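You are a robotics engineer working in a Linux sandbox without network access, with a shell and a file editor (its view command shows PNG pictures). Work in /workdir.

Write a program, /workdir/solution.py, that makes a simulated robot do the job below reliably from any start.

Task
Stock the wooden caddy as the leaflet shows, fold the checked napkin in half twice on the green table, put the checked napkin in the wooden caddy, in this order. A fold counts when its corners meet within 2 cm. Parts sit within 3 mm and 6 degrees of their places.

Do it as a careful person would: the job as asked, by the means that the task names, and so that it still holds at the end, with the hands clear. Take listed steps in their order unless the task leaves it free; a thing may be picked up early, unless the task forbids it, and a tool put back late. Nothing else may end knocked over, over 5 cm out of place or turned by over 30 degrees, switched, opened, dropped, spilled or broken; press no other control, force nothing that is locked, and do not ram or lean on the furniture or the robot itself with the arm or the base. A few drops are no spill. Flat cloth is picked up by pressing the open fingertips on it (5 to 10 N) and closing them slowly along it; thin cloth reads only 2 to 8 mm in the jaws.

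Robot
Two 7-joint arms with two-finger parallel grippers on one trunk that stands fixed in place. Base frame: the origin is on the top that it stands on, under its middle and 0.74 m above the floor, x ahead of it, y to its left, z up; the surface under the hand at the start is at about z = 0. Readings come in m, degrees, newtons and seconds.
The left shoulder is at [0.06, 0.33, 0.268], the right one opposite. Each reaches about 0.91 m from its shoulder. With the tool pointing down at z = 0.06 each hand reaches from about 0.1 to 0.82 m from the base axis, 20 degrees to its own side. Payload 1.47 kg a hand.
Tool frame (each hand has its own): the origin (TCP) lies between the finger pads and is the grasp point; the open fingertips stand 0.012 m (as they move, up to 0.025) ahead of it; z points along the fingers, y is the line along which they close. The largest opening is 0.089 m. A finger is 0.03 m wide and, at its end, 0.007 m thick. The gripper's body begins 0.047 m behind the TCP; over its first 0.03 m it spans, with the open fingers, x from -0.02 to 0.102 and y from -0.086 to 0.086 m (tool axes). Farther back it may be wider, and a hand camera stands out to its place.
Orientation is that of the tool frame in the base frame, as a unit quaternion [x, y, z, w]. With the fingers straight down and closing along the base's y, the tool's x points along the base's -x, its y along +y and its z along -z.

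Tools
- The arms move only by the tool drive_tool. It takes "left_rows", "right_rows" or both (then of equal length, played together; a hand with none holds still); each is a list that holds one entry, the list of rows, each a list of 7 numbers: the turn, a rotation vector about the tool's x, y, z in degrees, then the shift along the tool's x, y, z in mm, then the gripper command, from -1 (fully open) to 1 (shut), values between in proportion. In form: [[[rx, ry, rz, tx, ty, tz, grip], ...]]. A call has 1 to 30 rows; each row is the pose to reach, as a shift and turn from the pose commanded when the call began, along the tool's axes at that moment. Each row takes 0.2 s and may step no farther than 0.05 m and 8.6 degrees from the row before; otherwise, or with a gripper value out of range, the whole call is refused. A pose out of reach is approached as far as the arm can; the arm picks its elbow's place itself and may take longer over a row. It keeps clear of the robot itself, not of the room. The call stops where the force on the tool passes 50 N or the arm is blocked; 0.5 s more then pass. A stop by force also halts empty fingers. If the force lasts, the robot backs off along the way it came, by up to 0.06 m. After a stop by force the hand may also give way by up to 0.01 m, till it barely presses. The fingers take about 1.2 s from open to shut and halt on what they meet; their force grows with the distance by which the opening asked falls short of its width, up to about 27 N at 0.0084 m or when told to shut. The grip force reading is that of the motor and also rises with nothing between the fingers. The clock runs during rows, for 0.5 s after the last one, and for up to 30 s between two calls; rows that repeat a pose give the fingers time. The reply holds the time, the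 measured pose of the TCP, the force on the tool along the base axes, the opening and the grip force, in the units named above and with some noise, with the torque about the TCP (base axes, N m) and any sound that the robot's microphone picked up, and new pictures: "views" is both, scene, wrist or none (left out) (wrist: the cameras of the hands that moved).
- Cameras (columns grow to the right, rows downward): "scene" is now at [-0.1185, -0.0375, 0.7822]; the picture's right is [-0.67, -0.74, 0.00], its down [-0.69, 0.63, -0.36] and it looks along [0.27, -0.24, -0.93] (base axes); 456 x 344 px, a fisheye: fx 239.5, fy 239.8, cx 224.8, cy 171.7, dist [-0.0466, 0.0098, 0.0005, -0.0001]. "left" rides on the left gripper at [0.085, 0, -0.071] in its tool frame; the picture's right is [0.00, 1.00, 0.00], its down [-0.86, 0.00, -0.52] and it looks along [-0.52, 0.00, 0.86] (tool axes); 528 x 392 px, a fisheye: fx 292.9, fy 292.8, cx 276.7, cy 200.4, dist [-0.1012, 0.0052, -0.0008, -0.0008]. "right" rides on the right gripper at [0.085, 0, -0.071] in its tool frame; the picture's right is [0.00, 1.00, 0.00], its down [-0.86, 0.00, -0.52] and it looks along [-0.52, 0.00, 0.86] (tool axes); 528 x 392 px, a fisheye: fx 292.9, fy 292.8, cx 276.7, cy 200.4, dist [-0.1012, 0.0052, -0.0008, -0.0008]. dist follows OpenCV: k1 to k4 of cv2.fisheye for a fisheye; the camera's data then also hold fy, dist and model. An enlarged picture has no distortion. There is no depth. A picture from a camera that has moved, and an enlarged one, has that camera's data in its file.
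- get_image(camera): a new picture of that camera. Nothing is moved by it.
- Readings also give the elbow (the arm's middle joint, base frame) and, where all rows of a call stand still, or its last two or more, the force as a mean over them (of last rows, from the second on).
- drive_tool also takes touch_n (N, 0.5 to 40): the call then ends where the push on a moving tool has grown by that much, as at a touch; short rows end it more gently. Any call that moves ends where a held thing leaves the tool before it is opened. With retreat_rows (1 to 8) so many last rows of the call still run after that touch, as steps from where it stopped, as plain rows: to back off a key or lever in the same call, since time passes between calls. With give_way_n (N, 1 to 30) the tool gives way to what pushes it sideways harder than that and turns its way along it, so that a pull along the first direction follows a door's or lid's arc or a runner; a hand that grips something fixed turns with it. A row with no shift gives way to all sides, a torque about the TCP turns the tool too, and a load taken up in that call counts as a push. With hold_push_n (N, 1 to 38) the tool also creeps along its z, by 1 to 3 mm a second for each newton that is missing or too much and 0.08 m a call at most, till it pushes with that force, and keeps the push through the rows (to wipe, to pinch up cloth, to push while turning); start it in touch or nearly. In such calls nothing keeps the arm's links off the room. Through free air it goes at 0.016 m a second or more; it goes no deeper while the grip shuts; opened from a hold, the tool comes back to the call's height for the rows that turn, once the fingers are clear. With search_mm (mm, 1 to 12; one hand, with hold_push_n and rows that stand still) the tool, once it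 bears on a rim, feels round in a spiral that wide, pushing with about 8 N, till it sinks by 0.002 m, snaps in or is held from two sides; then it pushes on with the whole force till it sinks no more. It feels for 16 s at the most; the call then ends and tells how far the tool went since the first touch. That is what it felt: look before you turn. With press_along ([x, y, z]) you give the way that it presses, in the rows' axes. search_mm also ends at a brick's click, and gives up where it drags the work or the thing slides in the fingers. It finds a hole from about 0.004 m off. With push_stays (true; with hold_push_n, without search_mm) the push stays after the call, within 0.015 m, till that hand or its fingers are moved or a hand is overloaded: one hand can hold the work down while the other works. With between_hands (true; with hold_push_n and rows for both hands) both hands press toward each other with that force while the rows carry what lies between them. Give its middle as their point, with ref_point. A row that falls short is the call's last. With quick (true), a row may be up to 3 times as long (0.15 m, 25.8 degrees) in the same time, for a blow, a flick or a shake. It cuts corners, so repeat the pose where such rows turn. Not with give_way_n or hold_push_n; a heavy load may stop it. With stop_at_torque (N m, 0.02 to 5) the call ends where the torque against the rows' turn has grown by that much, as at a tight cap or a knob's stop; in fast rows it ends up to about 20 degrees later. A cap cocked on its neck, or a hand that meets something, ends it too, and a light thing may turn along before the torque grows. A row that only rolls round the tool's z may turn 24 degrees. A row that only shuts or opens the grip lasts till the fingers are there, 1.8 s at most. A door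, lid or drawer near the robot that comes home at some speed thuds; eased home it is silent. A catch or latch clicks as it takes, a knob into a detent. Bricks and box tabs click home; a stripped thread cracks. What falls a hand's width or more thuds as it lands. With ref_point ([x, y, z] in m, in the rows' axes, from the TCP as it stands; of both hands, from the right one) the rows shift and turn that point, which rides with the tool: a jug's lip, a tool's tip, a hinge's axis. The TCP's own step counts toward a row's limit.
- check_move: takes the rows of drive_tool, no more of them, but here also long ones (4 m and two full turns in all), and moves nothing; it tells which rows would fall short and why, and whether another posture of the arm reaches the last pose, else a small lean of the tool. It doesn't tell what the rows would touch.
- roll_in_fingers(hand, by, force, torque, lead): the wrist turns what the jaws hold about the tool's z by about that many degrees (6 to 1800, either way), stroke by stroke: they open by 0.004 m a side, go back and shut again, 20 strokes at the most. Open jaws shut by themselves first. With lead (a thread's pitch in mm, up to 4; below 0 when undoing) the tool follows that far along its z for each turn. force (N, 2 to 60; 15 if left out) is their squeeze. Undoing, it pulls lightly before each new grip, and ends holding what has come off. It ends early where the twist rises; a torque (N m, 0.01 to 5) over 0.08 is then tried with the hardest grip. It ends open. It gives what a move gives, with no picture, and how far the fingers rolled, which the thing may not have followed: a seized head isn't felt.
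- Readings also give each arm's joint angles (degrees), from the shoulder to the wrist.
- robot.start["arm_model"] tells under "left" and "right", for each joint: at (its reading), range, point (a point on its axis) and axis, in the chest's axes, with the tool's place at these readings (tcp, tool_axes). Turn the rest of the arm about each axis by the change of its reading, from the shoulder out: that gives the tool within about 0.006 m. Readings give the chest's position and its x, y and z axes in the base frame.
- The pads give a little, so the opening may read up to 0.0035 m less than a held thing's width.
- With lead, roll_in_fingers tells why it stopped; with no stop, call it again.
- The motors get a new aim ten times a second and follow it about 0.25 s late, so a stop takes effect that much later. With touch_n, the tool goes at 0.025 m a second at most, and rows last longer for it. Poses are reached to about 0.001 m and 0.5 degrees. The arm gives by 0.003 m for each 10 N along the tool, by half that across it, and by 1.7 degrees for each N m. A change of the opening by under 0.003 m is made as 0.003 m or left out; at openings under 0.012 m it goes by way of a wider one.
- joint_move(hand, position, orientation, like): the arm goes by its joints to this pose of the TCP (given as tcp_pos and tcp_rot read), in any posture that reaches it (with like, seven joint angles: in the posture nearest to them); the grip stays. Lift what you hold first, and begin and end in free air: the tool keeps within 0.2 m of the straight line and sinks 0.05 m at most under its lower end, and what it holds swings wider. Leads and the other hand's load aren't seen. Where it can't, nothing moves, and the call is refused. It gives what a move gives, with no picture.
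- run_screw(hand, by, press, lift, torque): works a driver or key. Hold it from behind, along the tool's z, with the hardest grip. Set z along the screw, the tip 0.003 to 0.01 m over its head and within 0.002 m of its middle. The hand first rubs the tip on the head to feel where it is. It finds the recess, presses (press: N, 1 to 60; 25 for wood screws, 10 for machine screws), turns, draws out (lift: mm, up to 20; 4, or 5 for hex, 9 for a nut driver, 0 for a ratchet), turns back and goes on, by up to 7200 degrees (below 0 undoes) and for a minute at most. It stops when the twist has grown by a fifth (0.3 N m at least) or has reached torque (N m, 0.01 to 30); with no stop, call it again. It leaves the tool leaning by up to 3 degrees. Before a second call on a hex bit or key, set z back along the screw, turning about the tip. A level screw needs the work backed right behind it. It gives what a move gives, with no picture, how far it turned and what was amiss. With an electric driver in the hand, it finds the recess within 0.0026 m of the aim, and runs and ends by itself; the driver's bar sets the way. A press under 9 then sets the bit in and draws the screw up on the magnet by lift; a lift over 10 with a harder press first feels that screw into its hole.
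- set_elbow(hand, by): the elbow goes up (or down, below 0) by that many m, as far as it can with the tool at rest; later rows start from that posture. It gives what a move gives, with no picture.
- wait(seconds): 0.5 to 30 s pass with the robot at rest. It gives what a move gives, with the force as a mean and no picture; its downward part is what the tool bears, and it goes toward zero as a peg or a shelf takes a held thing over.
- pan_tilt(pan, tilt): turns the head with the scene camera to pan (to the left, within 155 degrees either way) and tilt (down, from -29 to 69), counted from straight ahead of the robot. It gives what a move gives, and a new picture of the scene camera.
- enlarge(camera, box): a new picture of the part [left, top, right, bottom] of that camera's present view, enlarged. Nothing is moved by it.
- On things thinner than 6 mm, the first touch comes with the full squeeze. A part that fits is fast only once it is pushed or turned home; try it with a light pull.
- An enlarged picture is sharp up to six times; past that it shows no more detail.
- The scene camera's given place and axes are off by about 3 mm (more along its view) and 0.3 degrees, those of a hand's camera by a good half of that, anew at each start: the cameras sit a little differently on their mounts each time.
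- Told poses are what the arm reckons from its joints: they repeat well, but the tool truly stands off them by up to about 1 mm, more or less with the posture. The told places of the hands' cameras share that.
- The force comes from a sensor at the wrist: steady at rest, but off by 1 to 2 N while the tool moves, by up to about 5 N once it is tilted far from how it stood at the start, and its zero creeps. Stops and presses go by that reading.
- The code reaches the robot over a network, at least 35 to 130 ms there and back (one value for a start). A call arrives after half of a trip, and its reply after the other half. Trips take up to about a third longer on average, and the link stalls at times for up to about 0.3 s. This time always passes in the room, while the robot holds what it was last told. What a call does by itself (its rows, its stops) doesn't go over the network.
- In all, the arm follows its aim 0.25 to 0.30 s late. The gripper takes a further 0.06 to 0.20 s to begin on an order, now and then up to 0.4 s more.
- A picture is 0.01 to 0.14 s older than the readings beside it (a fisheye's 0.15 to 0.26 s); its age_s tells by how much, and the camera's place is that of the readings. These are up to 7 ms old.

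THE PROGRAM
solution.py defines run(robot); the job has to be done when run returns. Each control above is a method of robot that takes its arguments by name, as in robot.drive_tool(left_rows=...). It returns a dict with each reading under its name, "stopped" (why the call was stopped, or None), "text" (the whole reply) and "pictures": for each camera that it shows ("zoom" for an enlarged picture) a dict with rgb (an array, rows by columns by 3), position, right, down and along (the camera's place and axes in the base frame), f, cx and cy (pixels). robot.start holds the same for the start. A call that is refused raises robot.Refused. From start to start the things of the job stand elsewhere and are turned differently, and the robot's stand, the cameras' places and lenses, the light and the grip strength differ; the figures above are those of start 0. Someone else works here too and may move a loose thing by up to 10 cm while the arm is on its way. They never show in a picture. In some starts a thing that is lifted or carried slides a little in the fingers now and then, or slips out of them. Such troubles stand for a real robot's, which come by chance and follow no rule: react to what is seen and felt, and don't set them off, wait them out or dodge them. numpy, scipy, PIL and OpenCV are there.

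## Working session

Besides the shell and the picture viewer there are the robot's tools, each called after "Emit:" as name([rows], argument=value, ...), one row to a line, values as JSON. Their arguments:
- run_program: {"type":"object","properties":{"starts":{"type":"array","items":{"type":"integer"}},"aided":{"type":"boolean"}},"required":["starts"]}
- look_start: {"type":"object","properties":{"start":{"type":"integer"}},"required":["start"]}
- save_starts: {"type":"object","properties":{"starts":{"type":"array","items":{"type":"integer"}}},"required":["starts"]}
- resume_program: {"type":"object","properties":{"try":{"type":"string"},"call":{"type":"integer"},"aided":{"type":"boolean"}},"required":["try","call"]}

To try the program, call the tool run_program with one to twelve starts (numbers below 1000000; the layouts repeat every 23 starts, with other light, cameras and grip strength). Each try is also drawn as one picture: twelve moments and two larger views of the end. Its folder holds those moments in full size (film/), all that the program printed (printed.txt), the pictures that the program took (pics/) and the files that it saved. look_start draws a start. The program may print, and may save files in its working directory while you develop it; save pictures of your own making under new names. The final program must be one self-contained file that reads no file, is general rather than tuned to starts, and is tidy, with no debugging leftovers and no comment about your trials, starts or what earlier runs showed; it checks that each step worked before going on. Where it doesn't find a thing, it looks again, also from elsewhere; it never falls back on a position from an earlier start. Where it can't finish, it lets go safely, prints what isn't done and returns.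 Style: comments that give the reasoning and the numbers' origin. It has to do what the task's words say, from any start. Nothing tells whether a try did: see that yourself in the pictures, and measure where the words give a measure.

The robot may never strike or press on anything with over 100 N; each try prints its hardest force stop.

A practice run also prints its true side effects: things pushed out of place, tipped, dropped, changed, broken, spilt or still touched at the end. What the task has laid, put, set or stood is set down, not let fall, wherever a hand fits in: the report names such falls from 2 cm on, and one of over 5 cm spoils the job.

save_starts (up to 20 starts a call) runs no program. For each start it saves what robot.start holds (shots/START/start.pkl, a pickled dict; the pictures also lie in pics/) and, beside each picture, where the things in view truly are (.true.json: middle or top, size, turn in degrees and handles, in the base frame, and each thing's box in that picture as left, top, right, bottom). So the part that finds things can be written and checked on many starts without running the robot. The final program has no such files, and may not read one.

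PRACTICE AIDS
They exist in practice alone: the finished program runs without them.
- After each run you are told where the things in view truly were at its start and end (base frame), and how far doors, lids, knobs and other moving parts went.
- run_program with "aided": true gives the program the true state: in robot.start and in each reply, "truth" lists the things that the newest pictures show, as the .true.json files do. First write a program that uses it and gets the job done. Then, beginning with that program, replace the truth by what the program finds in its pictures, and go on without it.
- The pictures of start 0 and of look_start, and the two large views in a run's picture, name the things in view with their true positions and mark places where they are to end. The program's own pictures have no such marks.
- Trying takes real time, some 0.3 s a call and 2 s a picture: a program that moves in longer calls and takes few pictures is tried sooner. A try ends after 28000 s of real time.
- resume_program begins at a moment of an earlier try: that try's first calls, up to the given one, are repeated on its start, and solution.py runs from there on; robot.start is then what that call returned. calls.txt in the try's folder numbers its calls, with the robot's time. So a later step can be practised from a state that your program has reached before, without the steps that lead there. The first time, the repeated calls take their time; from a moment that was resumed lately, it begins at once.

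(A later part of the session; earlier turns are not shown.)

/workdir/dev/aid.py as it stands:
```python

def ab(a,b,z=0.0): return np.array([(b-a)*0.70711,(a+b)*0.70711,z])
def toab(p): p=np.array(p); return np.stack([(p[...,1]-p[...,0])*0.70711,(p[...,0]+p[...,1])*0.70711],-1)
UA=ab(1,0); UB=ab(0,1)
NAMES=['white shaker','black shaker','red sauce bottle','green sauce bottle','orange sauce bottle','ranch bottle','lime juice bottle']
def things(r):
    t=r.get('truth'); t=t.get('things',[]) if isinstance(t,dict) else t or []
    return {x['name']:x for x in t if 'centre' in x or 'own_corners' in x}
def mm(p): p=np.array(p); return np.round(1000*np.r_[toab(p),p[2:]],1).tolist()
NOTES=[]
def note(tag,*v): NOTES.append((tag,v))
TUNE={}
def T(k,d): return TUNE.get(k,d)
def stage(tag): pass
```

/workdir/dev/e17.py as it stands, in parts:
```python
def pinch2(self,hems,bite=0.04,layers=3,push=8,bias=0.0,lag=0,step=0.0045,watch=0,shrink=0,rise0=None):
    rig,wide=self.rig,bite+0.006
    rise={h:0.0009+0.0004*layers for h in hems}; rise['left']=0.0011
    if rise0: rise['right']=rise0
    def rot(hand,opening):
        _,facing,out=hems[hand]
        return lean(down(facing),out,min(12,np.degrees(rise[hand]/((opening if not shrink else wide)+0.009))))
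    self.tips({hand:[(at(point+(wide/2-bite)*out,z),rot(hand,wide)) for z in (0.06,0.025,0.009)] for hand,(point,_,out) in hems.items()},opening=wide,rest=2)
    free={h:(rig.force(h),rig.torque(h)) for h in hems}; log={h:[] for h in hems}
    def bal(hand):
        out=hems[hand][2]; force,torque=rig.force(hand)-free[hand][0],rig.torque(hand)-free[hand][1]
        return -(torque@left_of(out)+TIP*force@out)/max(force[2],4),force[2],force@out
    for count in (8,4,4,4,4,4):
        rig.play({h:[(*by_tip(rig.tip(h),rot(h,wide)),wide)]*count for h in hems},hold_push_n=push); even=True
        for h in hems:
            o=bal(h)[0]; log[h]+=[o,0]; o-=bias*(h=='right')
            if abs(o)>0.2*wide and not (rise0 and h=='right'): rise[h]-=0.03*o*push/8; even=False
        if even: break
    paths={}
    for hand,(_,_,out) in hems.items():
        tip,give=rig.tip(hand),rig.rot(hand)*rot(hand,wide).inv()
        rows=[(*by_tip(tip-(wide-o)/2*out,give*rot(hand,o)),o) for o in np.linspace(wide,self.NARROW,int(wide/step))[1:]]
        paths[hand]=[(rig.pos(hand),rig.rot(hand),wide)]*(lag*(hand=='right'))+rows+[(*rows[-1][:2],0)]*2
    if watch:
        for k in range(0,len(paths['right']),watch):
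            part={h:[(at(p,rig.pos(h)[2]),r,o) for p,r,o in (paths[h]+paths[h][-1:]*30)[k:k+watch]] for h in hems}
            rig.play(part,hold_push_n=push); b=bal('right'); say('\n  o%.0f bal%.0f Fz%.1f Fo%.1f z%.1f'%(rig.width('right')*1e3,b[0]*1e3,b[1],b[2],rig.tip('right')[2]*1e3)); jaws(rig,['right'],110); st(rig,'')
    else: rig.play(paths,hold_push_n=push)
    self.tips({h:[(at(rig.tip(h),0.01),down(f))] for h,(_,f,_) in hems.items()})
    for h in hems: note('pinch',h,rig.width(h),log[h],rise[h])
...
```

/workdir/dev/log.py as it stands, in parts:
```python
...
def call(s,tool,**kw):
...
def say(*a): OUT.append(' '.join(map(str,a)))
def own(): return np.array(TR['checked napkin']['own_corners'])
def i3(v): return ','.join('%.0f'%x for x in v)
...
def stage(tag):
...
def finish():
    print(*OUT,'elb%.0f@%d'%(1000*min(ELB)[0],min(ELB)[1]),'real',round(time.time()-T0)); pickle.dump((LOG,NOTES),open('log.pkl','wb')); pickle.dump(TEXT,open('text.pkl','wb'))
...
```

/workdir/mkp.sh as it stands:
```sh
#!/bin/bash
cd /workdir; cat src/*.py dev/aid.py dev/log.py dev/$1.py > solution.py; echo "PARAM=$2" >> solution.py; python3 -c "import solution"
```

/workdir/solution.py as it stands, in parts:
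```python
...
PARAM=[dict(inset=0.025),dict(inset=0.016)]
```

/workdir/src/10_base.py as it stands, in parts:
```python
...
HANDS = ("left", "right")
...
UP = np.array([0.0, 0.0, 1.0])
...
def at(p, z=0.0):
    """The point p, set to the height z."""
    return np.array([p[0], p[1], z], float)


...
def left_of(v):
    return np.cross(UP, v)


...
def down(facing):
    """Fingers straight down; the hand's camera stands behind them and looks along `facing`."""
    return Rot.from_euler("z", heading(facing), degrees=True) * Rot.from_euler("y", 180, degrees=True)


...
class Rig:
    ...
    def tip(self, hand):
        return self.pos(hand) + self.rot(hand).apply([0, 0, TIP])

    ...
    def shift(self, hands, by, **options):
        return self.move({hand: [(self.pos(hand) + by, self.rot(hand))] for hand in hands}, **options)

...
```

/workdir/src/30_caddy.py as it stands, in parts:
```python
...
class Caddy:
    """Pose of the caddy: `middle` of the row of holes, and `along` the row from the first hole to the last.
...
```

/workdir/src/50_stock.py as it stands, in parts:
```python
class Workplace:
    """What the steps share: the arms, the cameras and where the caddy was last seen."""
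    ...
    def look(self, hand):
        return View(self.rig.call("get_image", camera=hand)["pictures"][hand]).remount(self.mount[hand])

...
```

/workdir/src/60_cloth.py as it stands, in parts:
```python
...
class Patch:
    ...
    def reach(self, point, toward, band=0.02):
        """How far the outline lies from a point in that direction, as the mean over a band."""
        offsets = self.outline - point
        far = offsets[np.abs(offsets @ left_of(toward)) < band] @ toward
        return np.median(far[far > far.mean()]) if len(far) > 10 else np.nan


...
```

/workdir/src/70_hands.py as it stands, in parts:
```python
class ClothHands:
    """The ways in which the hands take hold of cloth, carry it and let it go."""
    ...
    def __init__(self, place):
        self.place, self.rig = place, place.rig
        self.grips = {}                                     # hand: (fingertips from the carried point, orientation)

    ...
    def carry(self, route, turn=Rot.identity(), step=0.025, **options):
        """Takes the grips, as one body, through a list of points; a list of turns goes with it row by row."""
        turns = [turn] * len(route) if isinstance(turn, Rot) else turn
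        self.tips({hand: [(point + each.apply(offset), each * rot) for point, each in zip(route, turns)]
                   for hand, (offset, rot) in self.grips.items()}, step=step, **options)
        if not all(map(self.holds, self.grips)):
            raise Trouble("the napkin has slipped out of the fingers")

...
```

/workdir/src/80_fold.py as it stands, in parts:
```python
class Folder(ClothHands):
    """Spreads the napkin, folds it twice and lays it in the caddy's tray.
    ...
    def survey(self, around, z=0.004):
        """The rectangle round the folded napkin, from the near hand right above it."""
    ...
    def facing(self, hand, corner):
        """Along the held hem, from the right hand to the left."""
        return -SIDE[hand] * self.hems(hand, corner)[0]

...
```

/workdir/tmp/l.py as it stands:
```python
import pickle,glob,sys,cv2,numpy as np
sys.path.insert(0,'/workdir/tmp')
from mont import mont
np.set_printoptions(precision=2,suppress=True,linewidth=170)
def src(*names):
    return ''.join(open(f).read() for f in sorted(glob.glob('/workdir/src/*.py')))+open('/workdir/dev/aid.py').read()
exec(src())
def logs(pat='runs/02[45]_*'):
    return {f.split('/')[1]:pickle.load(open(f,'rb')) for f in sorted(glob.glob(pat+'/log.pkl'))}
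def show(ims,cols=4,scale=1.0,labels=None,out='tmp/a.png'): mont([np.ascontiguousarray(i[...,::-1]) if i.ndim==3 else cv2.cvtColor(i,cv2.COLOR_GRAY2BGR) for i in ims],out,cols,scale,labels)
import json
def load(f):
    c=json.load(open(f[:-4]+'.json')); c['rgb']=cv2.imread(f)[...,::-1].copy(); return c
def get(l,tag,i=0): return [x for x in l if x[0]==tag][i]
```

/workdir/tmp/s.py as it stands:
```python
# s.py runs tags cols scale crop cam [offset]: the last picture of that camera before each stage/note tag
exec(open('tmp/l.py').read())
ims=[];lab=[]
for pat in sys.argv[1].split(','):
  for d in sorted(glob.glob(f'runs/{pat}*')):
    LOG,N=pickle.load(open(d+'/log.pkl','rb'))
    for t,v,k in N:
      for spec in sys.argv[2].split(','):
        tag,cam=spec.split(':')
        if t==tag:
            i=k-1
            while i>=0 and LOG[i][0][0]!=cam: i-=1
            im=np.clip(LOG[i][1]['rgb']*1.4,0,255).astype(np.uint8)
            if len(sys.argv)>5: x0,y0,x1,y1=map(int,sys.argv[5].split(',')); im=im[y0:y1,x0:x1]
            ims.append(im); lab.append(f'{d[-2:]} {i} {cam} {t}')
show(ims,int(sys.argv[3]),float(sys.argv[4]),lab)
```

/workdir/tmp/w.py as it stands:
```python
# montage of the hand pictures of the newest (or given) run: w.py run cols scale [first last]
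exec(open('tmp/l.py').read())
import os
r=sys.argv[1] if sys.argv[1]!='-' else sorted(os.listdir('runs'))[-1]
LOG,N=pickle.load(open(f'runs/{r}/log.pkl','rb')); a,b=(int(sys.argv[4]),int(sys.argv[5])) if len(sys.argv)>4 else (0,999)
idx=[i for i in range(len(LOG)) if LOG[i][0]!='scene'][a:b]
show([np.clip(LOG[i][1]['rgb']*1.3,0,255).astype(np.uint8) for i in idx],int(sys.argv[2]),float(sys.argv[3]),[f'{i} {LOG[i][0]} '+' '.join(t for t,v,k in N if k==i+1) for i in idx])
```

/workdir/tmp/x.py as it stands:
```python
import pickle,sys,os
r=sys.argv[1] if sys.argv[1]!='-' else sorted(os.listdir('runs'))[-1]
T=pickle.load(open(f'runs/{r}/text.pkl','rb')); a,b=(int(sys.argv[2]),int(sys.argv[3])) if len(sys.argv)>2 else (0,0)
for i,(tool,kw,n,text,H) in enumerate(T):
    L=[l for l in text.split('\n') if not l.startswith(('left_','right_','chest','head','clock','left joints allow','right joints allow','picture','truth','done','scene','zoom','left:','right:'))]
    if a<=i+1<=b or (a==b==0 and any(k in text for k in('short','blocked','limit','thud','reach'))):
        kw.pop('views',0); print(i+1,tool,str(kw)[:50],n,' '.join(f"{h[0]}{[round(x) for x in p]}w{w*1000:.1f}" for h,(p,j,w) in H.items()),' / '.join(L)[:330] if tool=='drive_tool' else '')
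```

View /workdir/tmp/a.png

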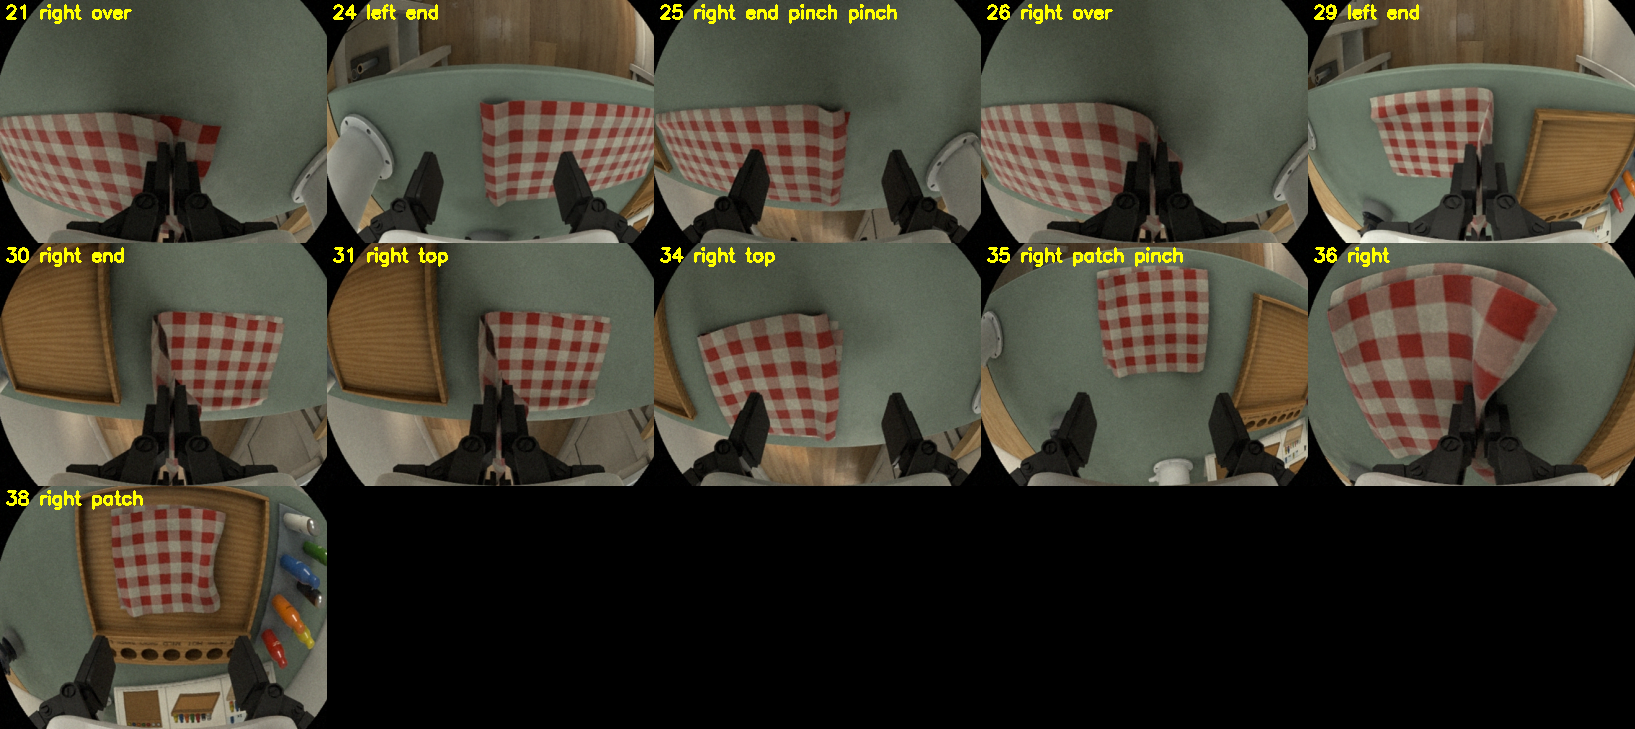

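```bash
cd /workdir && python3 - <<'E'
import pickle
for r in (74,75):
    T=pickle.load(open(f'runs/072_start{r}/text.pkl','rb'))
    print(r,[(i+1,t[2],round(t[4]['right'][0][2])) for i,t in enumerate(T) if 80<i<100 and t[0]=='drive_tool'])
E
cat > dev/e18.py <<'E'
def run(robot):
    try:
        w=Workplace(robot); rig=w.rig; rig.call('wait',seconds=0.5); w.caddy=Caddy(ab(-0.5196,0.038),UA)
        for h in HANDS: rig.opening[h]=0
        f=Folder.__new__(Folder); ClothHands.__init__(f,w); drop=f.DROP
        inward={h:rig.facing(h) for h in HANDS}; out=inward['right']; back=-left_of(out); back=back*np.sign(back@UA)
        middle=at(rig.tip('left')+rig.tip('right'))/2
        f.grips={h:(at(rig.tip(h)-middle),down(inward[h])) for h in HANDS}
        for lat in PARAM:
            f.carry([at(middle-ahead*back+l*1e-3*out,z) for (ahead,z),l in zip(((0.02,drop+0.005),(0.14,drop-0.035),(0.25,0.17),(0.345,0.10),(0.26,0.125)),lat)],rest=2)
            stage('laid2'); say(lat,i3(mm(own()[1])[:2])); w.look('right')
            f.carry([at(middle-ahead*back,z) for ahead,z in ((0.2,0.2),(0.1,drop+0.03),(0,drop+0.03))],rest=5); stage('hung')
    except Trouble as e: say('TROUBLE',e)
    except Exception: say(traceback.format_exc()[-600:])
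    finish()
E
./mkp.sh e18 "[(0,0,0,0,0),(20,10,0,-10,-10),(0,0,0,0,0),(20,0,-10,-10,-10),(20,20,10,-20,-20),(-10,0,10,20,20),(0,0,0,0,0)]"
```

```text
74 [(82, [4, 4], 24), (83, [23, 23], 26), (84, [1, 1], 31), (85, [2, 2], 51), (88, [20, 20], 353), (90, [25, 25], 150), (95, [11, 11], 56), (96, [7, 7], 56), (97, [2, 2], 116), (99, [5], 116), (100, [3], 95)]
75 [(84, [8, 8], 95), (87, [5, 5], 34), (88, [8, 8], 26), (89, [4, 4], 26), (90, [23, 23], 27), (91, [1, 1], 30), (92, [2, 2], 51), (95, [20, 20], 352), (97, [25, 25], 149)]
```

Emit:
resume_program(try="072_start75", call=95, aided=true)

```text
start 75: the program ran to its end; ended at 242 s after 36 calls; force stops 0; side effects: napkin is still touched; picture: runs/073_start75/film.png
truly, at the start (base frame, m): white shaker middle [0.717, -0.297, 0.048], turned 135.0 degrees; black shaker middle [0.674, -0.419, 0.048], turned 135.0 degrees; red sauce bottle middle [0.552, -0.462, 0.055], turned 135.0 degrees; green sauce bottle middle [0.729, -0.364, 0.055], turned 135.0 degrees; orange sauce bottle middle [0.607, -0.407, 0.055], turned 135.0 degrees; ranch bottle middle [0.662, -0.352, 0.055], turned 135.0 degrees; lime juice bottle middle [0.619, -0.474, 0.055], turned 135.0 degrees; checked napkin middle [0.194, 0.027, 0.014], its own corners [[0.247, 0.031, 0.001], [0.231, -0.055, 0.004], [0.12, -0.092, 0.001], [0.168, 0.155, 0.001]], 35% lying open; green table top [0.214, -0.26, 0.0], turned 135.0 degrees; wooden caddy top [0.508, -0.227, 0.006], turned 135.0 degrees; table caddy leaflet middle [0.313, -0.635, 0.133], turned 128.0 degrees; wooden caddy middle [0.486, -0.249, 0.015], turned 135.0 degrees
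truly, at the end (base frame, m): white shaker middle [0.717, -0.297, 0.048], turned 135.0 degrees; black shaker middle [0.674, -0.419, 0.048], turned 135.0 degrees; red sauce bottle middle [0.552, -0.462, 0.055], turned 135.0 degrees; green sauce bottle middle [0.729, -0.364, 0.055], turned 135.0 degrees; orange sauce bottle middle [0.607, -0.407, 0.055], turned 135.0 degrees; ranch bottle middle [0.662, -0.352, 0.055], turned 135.0 degrees; lime juice bottle middle [0.619, -0.474, 0.055], turned 135.0 degrees; checked napkin middle [0.22, 0.151, 0.192], its own corners [[0.167, 0.096, 0.328], [0.161, 0.097, 0.024], [0.168, 0.1, 0.023], [0.166, 0.096, 0.33]], 4% lying open; green table top [0.214, -0.26, 0.0], turned 135.0 degrees; wooden caddy top [0.508, -0.227, 0.006], turned 135.0 degrees

 laid2 1,0,2 -5,-12,-1 J-161 | (0, 0, 0, 0, 0) -136,194 
 hung 0,0,2 -2,6,0 J-145 | 
 laid2 0,0,3 -3,-7,-1 J-156 | (20, 10, 0, -10, -10) -132,194 
 hung 1,-1,3 -3,10,0 J-144 | 
 laid2 0,0,2 -4,-8,-1 J-156 | (0, 0, 0, 0, 0) -139,186 
 hung 1,0,2 -4,9,-1 J-143 | 
 laid2 1,-1,2 -3,-4,0 J-157 | (20, 0, -10, -10, -10) -136,190 
 hung 1,-1,2 -1,10,-1 J-144 | 
 laid2 0,0,2 -2,-4,0 J-156 | (20, 20, 10, -20, -20) -135,200 
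 hung 1,0,2 -1,10,0 J-144 | 
 laid2 1,-1,2 -5,-5,0 J-155 | (-10, 0, 10, 20, 20) -144,191 
 hung 1,1,2 -3,8,-1 J-143 | 
 laid2 0,0,2 -4,-3,0 J-155 | (0, 0, 0, 0, 0) -136,188 
 hung 1,-1,2 -3,7,-1 J-143 | elb-205@22 real 643
```

```bash
cd /workdir && python3 tmp/w.py - 4 0.8 && echo ok
```

```text
ok
```

View /workdir/tmp/a.png

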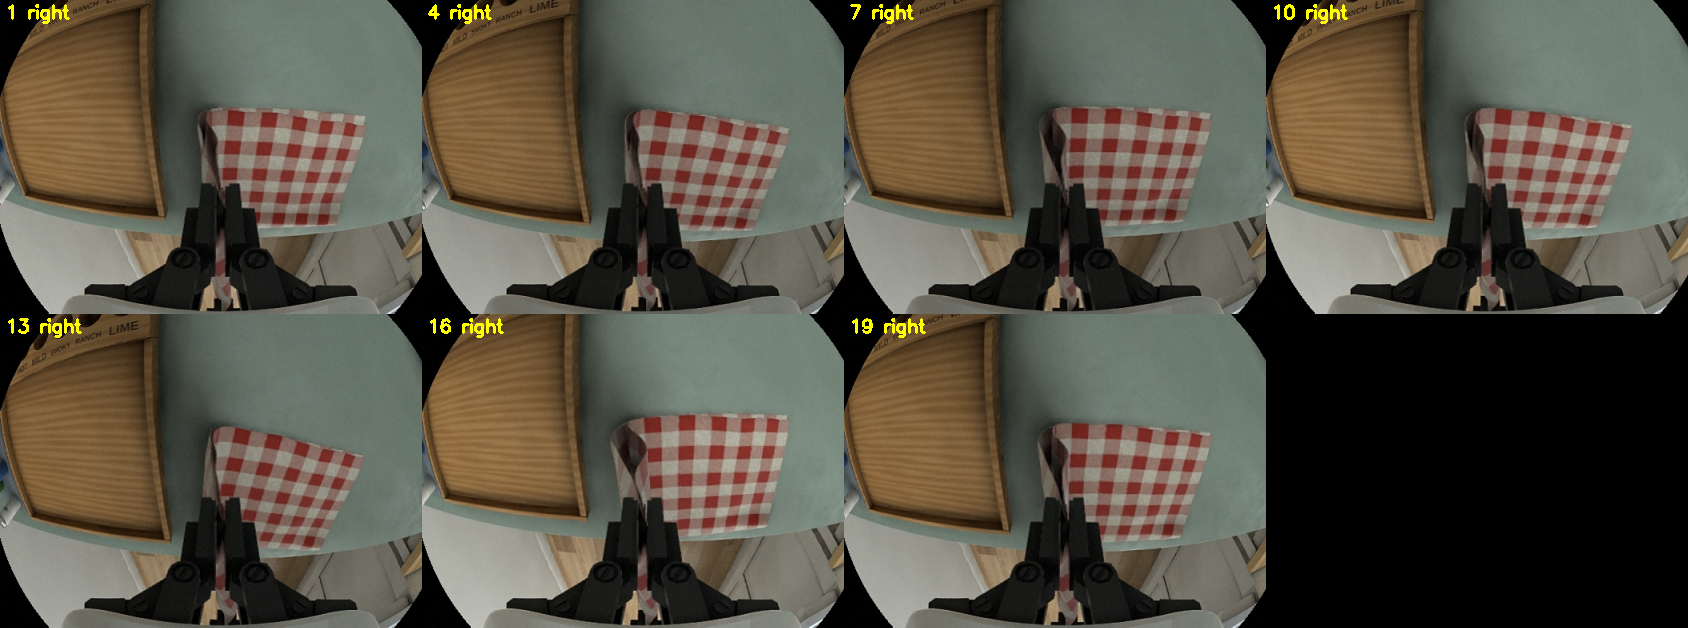

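```bash
cd /workdir && python3 tmp/x.py 068_start57 109 116; cat > dev/e19.py <<'E'
exec_=None
def run(robot):
    try:
        w=Workplace(robot); rig=w.rig; rig.call('wait',seconds=0.5); w.caddy=Caddy(ab(-0.5196,0.038),UA)
        for h in HANDS: rig.opening[h]=0.08
        f=Folder.__new__(Folder); ClothHands.__init__(f,w); f.near,f.far='right','left'; f.out=UB; f.lead=-UA
        P=dict(PARAM); packet=f.survey(at(rig.tip('right'))+0.01*UB,0.006); lead=packet.along
        facing=left_of(lead)*-np.sign(left_of(lead)@f.out); spot=packet.middle-P.pop('off',0)*facing
        crease=spot+packet.reach(spot,lead)*lead
        pinch2(f,{'right':(crease,facing,lead)},**P)
        rig.shift(['right'],0.04*UP+0.02*lead,rest=1); w.look('right'); stage('pinched'); say(PARAM)
    except Trouble as e: say('TROUBLE',e)
    except Exception: say(traceback.format_exc()[-600:])
    finish()
E
sed -n '/^def pinch2/,/^def run/p' dev/e17.py | sed '$d' | sed "s/; st(rig,'')//" >> dev/e19.py; ./mkp.sh e19 "dict(bite=0.06,layers=4,watch=2)"
```

```text
109 drive_tool {} [5] l[-114, 482, 195]w50.5 r[-143, 204, 114]w49.9 
110 drive_tool {} [3] l[-115, 482, 195]w50.5 r[-142, 217, 96]w80.0 
111 get_image {'camera': 'right'} [] l[-115, 482, 195]w50.5 r[-142, 217, 96]w80.0 
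112 drive_tool {} [4] l[-115, 482, 195]w50.5 r[-142, 217, 220]w80.0 
113 joint_move {'hand': 'right', 'position': [0.3325438972458231, [] l[-115, 482, 195]w50.5 r[-204, 267, 200]w80.0 
114 drive_tool {} [3] l[-115, 482, 195]w50.5 r[-203, 256, 196]w80.0 
115 get_image {'camera': 'right'} [] l[-115, 482, 195]w50.5 r[-203, 256, 196]w80.0 
116 drive_tool {} [8] l[-115, 482, 195]w50.5 r[-266, 268, 34]w66.1 
```

Emit:
resume_program(try="068_start57", call=115, aided=true)

```text
start 57: the program ran to its end; ended at 199 s after 25 calls; force stops 0; side effects: napkin is still touched; picture: runs/074_start57/film.png
truly, at the start (base frame, m): white shaker middle [0.717, -0.297, 0.048], turned 135.0 degrees; black shaker middle [0.674, -0.419, 0.048], turned 135.0 degrees; red sauce bottle middle [0.552, -0.462, 0.055], turned 135.0 degrees; green sauce bottle middle [0.729, -0.364, 0.055], turned 135.0 degrees; orange sauce bottle middle [0.607, -0.407, 0.055], turned 135.0 degrees; ranch bottle middle [0.662, -0.352, 0.055], turned 135.0 degrees; lime juice bottle middle [0.619, -0.474, 0.055], turned 135.0 degrees; checked napkin middle [0.194, 0.027, 0.014], its own corners [[0.247, 0.031, 0.001], [0.231, -0.055, 0.004], [0.12, -0.092, 0.001], [0.168, 0.155, 0.001]], 35% lying open; green table top [0.214, -0.26, 0.0], turned 135.0 degrees; wooden caddy top [0.508, -0.227, 0.006], turned 135.0 degrees; table caddy leaflet middle [0.293, -0.552, 0.133], turned 147.0 degrees; wooden caddy middle [0.486, -0.249, 0.015], turned 135.0 degrees
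truly, at the end (base frame, m): black shaker middle [0.674, -0.419, 0.048], turned 135.0 degrees; red sauce bottle middle [0.552, -0.462, 0.055], turned 135.0 degrees; orange sauce bottle middle [0.607, -0.407, 0.055], turned 135.0 degrees; ranch bottle middle [0.662, -0.352, 0.055], turned 135.0 degrees; lime juice bottle middle [0.619, -0.474, 0.055], turned 135.0 degrees; checked napkin middle [0.349, 0.032, 0.026], its own corners [[0.253, 0.027, 0.001], [0.252, 0.029, 0.001], [0.244, 0.008, 0.004], [0.255, 0.028, 0.008]], 18% lying open; green table top [0.214, -0.26, 0.0], turned 135.0 degrees; wooden caddy top [0.508, -0.227, 0.006], turned 135.0 degrees; wooden caddy middle [0.486, -0.249, 0.015], turned 135.0 degrees; soup bowl middle [0.368, 0.679, 0.194], turned -135.0 degrees
P(175,180 0.92) 
  o58 bal11 Fz7.9 Fo3.1 z-2.0 
  o49 bal10 Fz10.1 Fo4.6 z-0.5 
  o40 bal2 Fz8.0 Fo4.1 z0.6 
  o32 bal10 Fz10.1 Fo2.4 z1.2 
  o22 bal-4 Fz8.0 Fo1.0 z1.8 
  o15 bal-7 Fz8.5 Fo2.9 z1.8 
  o8 bal-11 Fz7.0 Fo1.9 z1.6 
  o8 bal-16 Fz8.4 Fo2.1 z1.5 rw6.7[6:2.5] 
 pinched@25 -9,-20 -3,1 -2,-1 M23 | {'bite': 0.06, 'layers': 4, 'watch': 2} elb-145@2 real 503
```

```bash
cd /workdir && python3 tmp/w.py - 5 0.6 && echo ok
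```

```text
ok
```

View /workdir/tmp/a.png

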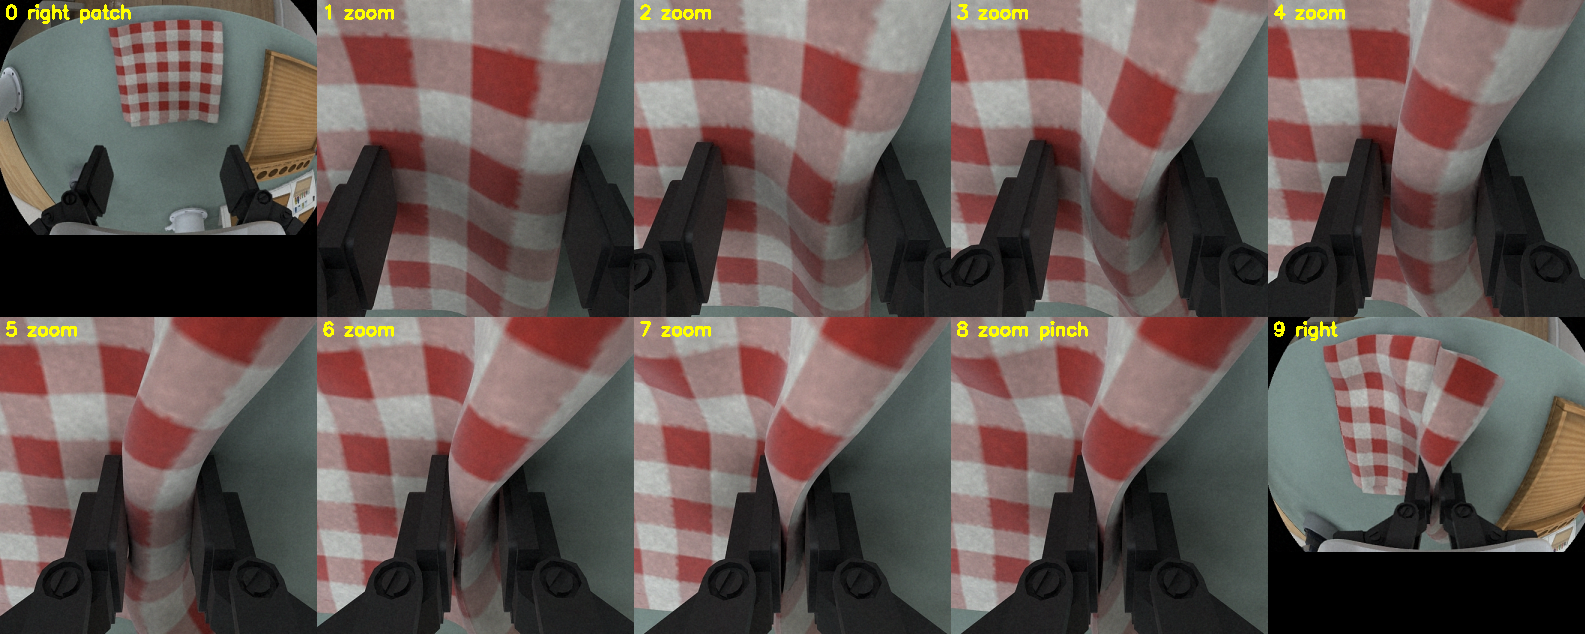

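```bash
cd /workdir && ./mkp.sh e19 "dict(bite=0.06,layers=4)"
```

```text
(no output)
```

Emit:
resume_program(try="068_start57", call=115, aided=true)

```text
start 57: the program ran to its end; ended at 192 s after 10 calls; force stops 0; side effects: napkin is still touched; picture: runs/075_start57/film.png
truly, at the start (base frame, m): white shaker middle [0.717, -0.297, 0.048], turned 135.0 degrees; black shaker middle [0.674, -0.419, 0.048], turned 135.0 degrees; red sauce bottle middle [0.552, -0.462, 0.055], turned 135.0 degrees; green sauce bottle middle [0.729, -0.364, 0.055], turned 135.0 degrees; orange sauce bottle middle [0.607, -0.407, 0.055], turned 135.0 degrees; ranch bottle middle [0.662, -0.352, 0.055], turned 135.0 degrees; lime juice bottle middle [0.619, -0.474, 0.055], turned 135.0 degrees; checked napkin middle [0.194, 0.027, 0.014], its own corners [[0.247, 0.031, 0.001], [0.231, -0.055, 0.004], [0.12, -0.092, 0.001], [0.168, 0.155, 0.001]], 35% lying open; green table top [0.214, -0.26, 0.0], turned 135.0 degrees; wooden caddy top [0.508, -0.227, 0.006], turned 135.0 degrees; table caddy leaflet middle [0.293, -0.552, 0.133], turned 147.0 degrees; wooden caddy middle [0.486, -0.249, 0.015], turned 135.0 degrees
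truly, at the end (base frame, m): white shaker middle [0.717, -0.297, 0.048], turned 135.0 degrees; black shaker middle [0.674, -0.419, 0.048], turned 135.0 degrees; red sauce bottle middle [0.552, -0.462, 0.055], turned 135.0 degrees; green sauce bottle middle [0.729, -0.364, 0.055], turned 135.0 degrees; orange sauce bottle middle [0.607, -0.407, 0.055], turned 135.0 degrees; ranch bottle middle [0.662, -0.352, 0.055], turned 135.0 degrees; lime juice bottle middle [0.619, -0.474, 0.055], turned 135.0 degrees; checked napkin middle [0.346, 0.029, 0.026], its own corners [[0.247, 0.011, 0.001], [0.25, 0.016, 0.001], [0.244, -0.004, 0.005], [0.247, 0.013, 0.006]], 20% lying open; green table top [0.214, -0.26, 0.0], turned 135.0 degrees; wooden caddy top [0.508, -0.227, 0.006], turned 135.0 degrees; wooden caddy middle [0.486, -0.249, 0.015], turned 135.0 degrees; soup bowl middle [0.368, 0.679, 0.194], turned -135.0 degrees
P(175,180 0.92) rw15.1[6:2.5] 
 pinched@10 -10,-18 0,-4 -1,-6 M21 | {'bite': 0.06, 'layers': 4} elb-145@2 real 53
```

```bash
cd /workdir && ./mkp.sh e19 "dict(bite=0.06,layers=4,bias=0.015)"
```

```text
(no output)
```

Emit:
resume_program(try="068_start57", call=115, aided=true)

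```text
start 57: the program ran to its end; ended at 194 s after 11 calls; force stops 0; side effects: napkin is still touched; picture: runs/076_start57/film.png
truly, at the start (base frame, m): white shaker middle [0.717, -0.297, 0.048], turned 135.0 degrees; black shaker middle [0.674, -0.419, 0.048], turned 135.0 degrees; red sauce bottle middle [0.552, -0.462, 0.055], turned 135.0 degrees; green sauce bottle middle [0.729, -0.364, 0.055], turned 135.0 degrees; orange sauce bottle middle [0.607, -0.407, 0.055], turned 135.0 degrees; ranch bottle middle [0.662, -0.352, 0.055], turned 135.0 degrees; lime juice bottle middle [0.619, -0.474, 0.055], turned 135.0 degrees; checked napkin middle [0.194, 0.027, 0.014], its own corners [[0.247, 0.031, 0.001], [0.231, -0.055, 0.004], [0.12, -0.092, 0.001], [0.168, 0.155, 0.001]], 35% lying open; green table top [0.214, -0.26, 0.0], turned 135.0 degrees; wooden caddy top [0.508, -0.227, 0.006], turned 135.0 degrees; table caddy leaflet middle [0.293, -0.552, 0.133], turned 147.0 degrees; wooden caddy middle [0.486, -0.249, 0.015], turned 135.0 degrees
truly, at the end (base frame, m): white shaker middle [0.717, -0.297, 0.048], turned 135.0 degrees; black shaker middle [0.674, -0.419, 0.048], turned 135.0 degrees; red sauce bottle middle [0.552, -0.462, 0.055], turned 135.0 degrees; green sauce bottle middle [0.729, -0.364, 0.055], turned 135.0 degrees; orange sauce bottle middle [0.607, -0.407, 0.055], turned 135.0 degrees; ranch bottle middle [0.662, -0.352, 0.055], turned 135.0 degrees; lime juice bottle middle [0.619, -0.474, 0.055], turned 135.0 degrees; checked napkin middle [0.347, 0.026, 0.025], its own corners [[0.25, 0.001, 0.001], [0.252, 0.007, 0.001], [0.245, -0.01, 0.003], [0.251, 0.002, 0.007]], 19% lying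 open; green table top [0.214, -0.26, 0.0], turned 135.0 degrees; wooden caddy top [0.508, -0.227, 0.006], turned 135.0 degrees; wooden caddy middle [0.486, -0.249, 0.015], turned 135.0 degrees; soup bowl middle [0.368, 0.679, 0.194], turned -135.0 degrees
P(175,180 0.92) rw14.5[1,12:2.9] 
 pinched@11 -7,-17 -3,-4 -3,-6 M18 | {'bite': 0.06, 'layers': 4, 'bias': 0.015} elb-145@2 real 62
```

```bash
cd /workdir && python3 tmp/s.py 068_start57,075,076 pinched:r 6 0.55 && echo ok
```

```text
ok
```

View /workdir/tmp/a.png

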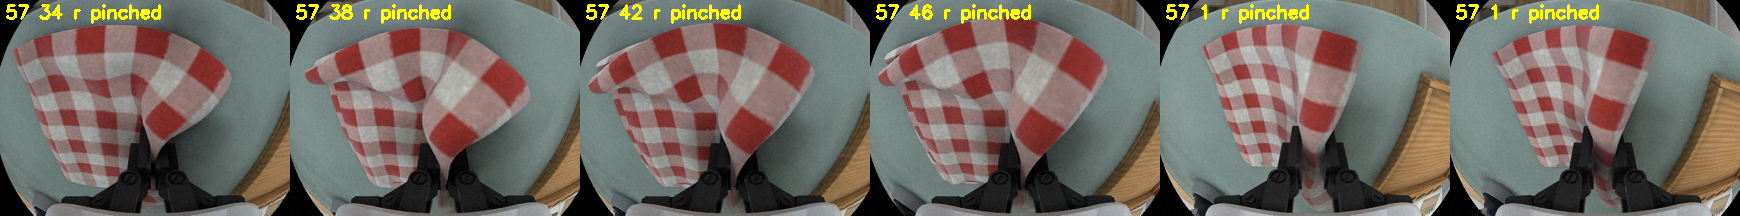

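```bash
cd /workdir && python3 tmp/x.py 068_start57 136 140; ./mkp.sh e19 "dict(bite=0.06,layers=4,off=0.035)"
```

```text
136 drive_tool {} [2] l[-115, 482, 195]w50.5 r[-263, 266, 110]w69.6 
137 get_image {'camera': 'scene'} [] l[-115, 482, 195]w50.5 r[-263, 266, 110]w69.6 
138 drive_tool {} [5] l[-115, 482, 195]w50.5 r[-204, 258, 195]w79.5 
139 get_image {'camera': 'right'} [] l[-115, 482, 195]w50.5 r[-204, 258, 195]w79.5 
140 drive_tool {} [8] l[-115, 482, 195]w50.5 r[-270, 271, 34]w65.5 
```

Emit:
resume_program(try="068_start57", call=139, aided=true)

```text
start 57: the program ran to its end; ended at 223 s after 10 calls; force stops 0; side effects: napkin is still touched; picture: runs/077_start57/film.png
truly, at the start (base frame, m): white shaker middle [0.717, -0.297, 0.048], turned 135.0 degrees; black shaker middle [0.674, -0.419, 0.048], turned 135.0 degrees; red sauce bottle middle [0.552, -0.462, 0.055], turned 135.0 degrees; green sauce bottle middle [0.729, -0.364, 0.055], turned 135.0 degrees; orange sauce bottle middle [0.607, -0.407, 0.055], turned 135.0 degrees; ranch bottle middle [0.662, -0.352, 0.055], turned 135.0 degrees; lime juice bottle middle [0.619, -0.474, 0.055], turned 135.0 degrees; checked napkin middle [0.194, 0.027, 0.014], its own corners [[0.247, 0.031, 0.001], [0.231, -0.055, 0.004], [0.12, -0.092, 0.001], [0.168, 0.155, 0.001]], 35% lying open; green table top [0.214, -0.26, 0.0], turned 135.0 degrees; wooden caddy top [0.508, -0.227, 0.006], turned 135.0 degrees; table caddy leaflet middle [0.293, -0.552, 0.133], turned 147.0 degrees; wooden caddy middle [0.486, -0.249, 0.015], turned 135.0 degrees
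truly, at the end (base frame, m): white shaker middle [0.717, -0.297, 0.048], turned 135.0 degrees; black shaker middle [0.674, -0.419, 0.048], turned 135.0 degrees; red sauce bottle middle [0.552, -0.462, 0.055], turned 135.0 degrees; green sauce bottle middle [0.729, -0.364, 0.055], turned 135.0 degrees; orange sauce bottle middle [0.607, -0.407, 0.055], turned 135.0 degrees; ranch bottle middle [0.662, -0.352, 0.055], turned 135.0 degrees; lime juice bottle middle [0.619, -0.474, 0.055], turned 135.0 degrees; checked napkin middle [0.357, 0.032, 0.024], its own corners [[0.257, 0.017, 0.001], [0.259, 0.02, 0.001], [0.252, 0.001, 0.005], [0.264, 0.02, 0.006]], 19% lying open; green table top [0.214, -0.26, 0.0], turned 135.0 degrees; wooden caddy top [0.508, -0.227, 0.006], turned 135.0 degrees; wooden caddy middle [0.486, -0.249, 0.015], turned 135.0 degrees; soup bowl middle [0.368, 0.679, 0.194], turned -135.0 degrees
P(171,177 0.88) rw11.3[3:2.5] 
 pinched@10 -8,-18 -4,4 -1,-4 M22 | {'bite': 0.06, 'layers': 4, 'off': 0.035} elb-144@2 real 169
```

```bash
cd /workdir && ./mkp.sh e19 "dict(bite=0.045,layers=4)"
```

```text
(no output)
```

Emit:
resume_program(try="068_start57", call=139, aided=true)

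```text
start 57: the program ran to its end; ended at 223 s after 10 calls; force stops 0; side effects: napkin is still touched; picture: runs/078_start57/film.png
truly, at the start (base frame, m): white shaker middle [0.717, -0.297, 0.048], turned 135.0 degrees; black shaker middle [0.674, -0.419, 0.048], turned 135.0 degrees; red sauce bottle middle [0.552, -0.462, 0.055], turned 135.0 degrees; green sauce bottle middle [0.729, -0.364, 0.055], turned 135.0 degrees; orange sauce bottle middle [0.607, -0.407, 0.055], turned 135.0 degrees; ranch bottle middle [0.662, -0.352, 0.055], turned 135.0 degrees; lime juice bottle middle [0.619, -0.474, 0.055], turned 135.0 degrees; checked napkin middle [0.194, 0.027, 0.014], its own corners [[0.247, 0.031, 0.001], [0.231, -0.055, 0.004], [0.12, -0.092, 0.001], [0.168, 0.155, 0.001]], 35% lying open; green table top [0.214, -0.26, 0.0], turned 135.0 degrees; wooden caddy top [0.508, -0.227, 0.006], turned 135.0 degrees; table caddy leaflet middle [0.293, -0.552, 0.133], turned 147.0 degrees; wooden caddy middle [0.486, -0.249, 0.015], turned 135.0 degrees
truly, at the end (base frame, m): white shaker middle [0.717, -0.297, 0.048], turned 135.0 degrees; black shaker middle [0.674, -0.419, 0.048], turned 135.0 degrees; red sauce bottle middle [0.552, -0.462, 0.055], turned 135.0 degrees; green sauce bottle middle [0.729, -0.364, 0.055], turned 135.0 degrees; orange sauce bottle middle [0.607, -0.407, 0.055], turned 135.0 degrees; ranch bottle middle [0.662, -0.352, 0.055], turned 135.0 degrees; lime juice bottle middle [0.619, -0.474, 0.055], turned 135.0 degrees; checked napkin middle [0.365, 0.029, 0.024], its own corners [[0.264, 0.029, 0.002], [0.265, 0.033, 0.002], [0.251, 0.02, 0.005], [0.279, 0.031, 0.007]], 19% lying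 open; green table top [0.214, -0.26, 0.0], turned 135.0 degrees; wooden caddy top [0.508, -0.227, 0.006], turned 135.0 degrees; wooden caddy middle [0.486, -0.249, 0.015], turned 135.0 degrees; soup bowl middle [0.368, 0.679, 0.194], turned -135.0 degrees
P(170,176 0.89) rw2.9[5:2.5] 
 pinched@10 1,-19 -11,8 -2,-4 M30 | {'bite': 0.045, 'layers': 4} elb-144@2 real 56
```

```bash
cd /workdir && ./mkp.sh e19 "dict(bite=0.075,layers=4)"
```

```text
(no output)
```

Emit:
resume_program(try="068_start57", call=139, aided=true)

```text
start 57: the program ran to its end; ended at 224 s after 10 calls; force stops 0; side effects: napkin is still touched; picture: runs/079_start57/film.png
truly, at the start (base frame, m): white shaker middle [0.717, -0.297, 0.048], turned 135.0 degrees; black shaker middle [0.674, -0.419, 0.048], turned 135.0 degrees; red sauce bottle middle [0.552, -0.462, 0.055], turned 135.0 degrees; green sauce bottle middle [0.729, -0.364, 0.055], turned 135.0 degrees; orange sauce bottle middle [0.607, -0.407, 0.055], turned 135.0 degrees; ranch bottle middle [0.662, -0.352, 0.055], turned 135.0 degrees; lime juice bottle middle [0.619, -0.474, 0.055], turned 135.0 degrees; checked napkin middle [0.194, 0.027, 0.014], its own corners [[0.247, 0.031, 0.001], [0.231, -0.055, 0.004], [0.12, -0.092, 0.001], [0.168, 0.155, 0.001]], 35% lying open; green table top [0.214, -0.26, 0.0], turned 135.0 degrees; wooden caddy top [0.508, -0.227, 0.006], turned 135.0 degrees; table caddy leaflet middle [0.293, -0.552, 0.133], turned 147.0 degrees; wooden caddy middle [0.486, -0.249, 0.015], turned 135.0 degrees
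truly, at the end (base frame, m): white shaker middle [0.717, -0.297, 0.048], turned 135.0 degrees; black shaker middle [0.674, -0.419, 0.048], turned 135.0 degrees; red sauce bottle middle [0.552, -0.462, 0.055], turned 135.0 degrees; green sauce bottle middle [0.729, -0.364, 0.055], turned 135.0 degrees; orange sauce bottle middle [0.607, -0.407, 0.055], turned 135.0 degrees; ranch bottle middle [0.662, -0.352, 0.055], turned 135.0 degrees; lime juice bottle middle [0.619, -0.474, 0.055], turned 135.0 degrees; checked napkin middle [0.351, 0.031, 0.034], its own corners [[0.26, 0.004, 0.002], [0.261, 0.008, 0.001], [0.253, -0.01, 0.002], [0.272, 0.0, 0.008]], 17% lying open; green table top [0.214, -0.26, 0.0], turned 135.0 degrees; wooden caddy top [0.508, -0.227, 0.006], turned 135.0 degrees; wooden caddy middle [0.486, -0.249, 0.015], turned 135.0 degrees; soup bowl middle [0.368, 0.679, 0.194], turned -135.0 degrees
P(170,176 0.89) rw4.9[7:2.5] 
 pinched@10 -7,-18 -13,2 -2,-4 M22 | {'bite': 0.075, 'layers': 4} elb-144@2 real 52
```

```bash
cd /workdir && ./mkp.sh e19 "dict(bite=0.06,layers=4,watch=2)"
```

```text
(no output)
```

Emit:
resume_program(try="068_start57", call=139, aided=true)

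```text
start 57: the program ran to its end; ended at 229 s after 25 calls; force stops 0; side effects: napkin is still touched; picture: runs/080_start57/film.png
truly, at the start (base frame, m): white shaker middle [0.717, -0.297, 0.048], turned 135.0 degrees; black shaker middle [0.674, -0.419, 0.048], turned 135.0 degrees; red sauce bottle middle [0.552, -0.462, 0.055], turned 135.0 degrees; green sauce bottle middle [0.729, -0.364, 0.055], turned 135.0 degrees; orange sauce bottle middle [0.607, -0.407, 0.055], turned 135.0 degrees; ranch bottle middle [0.662, -0.352, 0.055], turned 135.0 degrees; lime juice bottle middle [0.619, -0.474, 0.055], turned 135.0 degrees; checked napkin middle [0.194, 0.027, 0.014], its own corners [[0.247, 0.031, 0.001], [0.231, -0.055, 0.004], [0.12, -0.092, 0.001], [0.168, 0.155, 0.001]], 35% lying open; green table top [0.214, -0.26, 0.0], turned 135.0 degrees; wooden caddy top [0.508, -0.227, 0.006], turned 135.0 degrees; table caddy leaflet middle [0.293, -0.552, 0.133], turned 147.0 degrees; wooden caddy middle [0.486, -0.249, 0.015], turned 135.0 degrees
truly, at the end (base frame, m): white shaker middle [0.717, -0.297, 0.048], turned 135.0 degrees; black shaker middle [0.674, -0.419, 0.048], turned 135.0 degrees; red sauce bottle middle [0.552, -0.462, 0.055], turned 135.0 degrees; green sauce bottle middle [0.729, -0.364, 0.055], turned 135.0 degrees; orange sauce bottle middle [0.607, -0.407, 0.055], turned 135.0 degrees; ranch bottle middle [0.662, -0.352, 0.055], turned 135.0 degrees; lime juice bottle middle [0.619, -0.474, 0.055], turned 135.0 degrees; checked napkin middle [0.356, 0.028, 0.029], its own corners [[0.259, 0.008, 0.002], [0.261, 0.012, 0.002], [0.248, -0.001, 0.004], [0.269, 0.009, 0.007]], 19% lying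 open; green table top [0.214, -0.26, 0.0], turned 135.0 degrees; wooden caddy top [0.508, -0.227, 0.006], turned 135.0 degrees; wooden caddy middle [0.486, -0.249, 0.015], turned 135.0 degrees; soup bowl middle [0.368, 0.679, 0.194], turned -135.0 degrees
P(170,176 0.89) 
  o59 bal14 Fz9.5 Fo3.8 z-2.3 
  o50 bal12 Fz8.7 Fo4.7 z-0.8 
  o41 bal11 Fz8.5 Fo4.5 z0.5 
  o31 bal0 Fz8.1 Fo2.7 z1.2 
  o25 bal-3 Fz8.1 Fo-0.1 z1.4 
  o16 bal-7 Fz9.2 Fo0.2 z1.8 
  o3 bal-13 Fz6.7 Fo1.3 z1.8 
  o3 bal-7 Fz6.8 Fo1.8 z1.8 rw2.9[5:2.5] 
 pinched@25 0,-18 -8,4 -1,-4 M23 | {'bite': 0.06, 'layers': 4, 'watch': 2} elb-144@2 real 92
```

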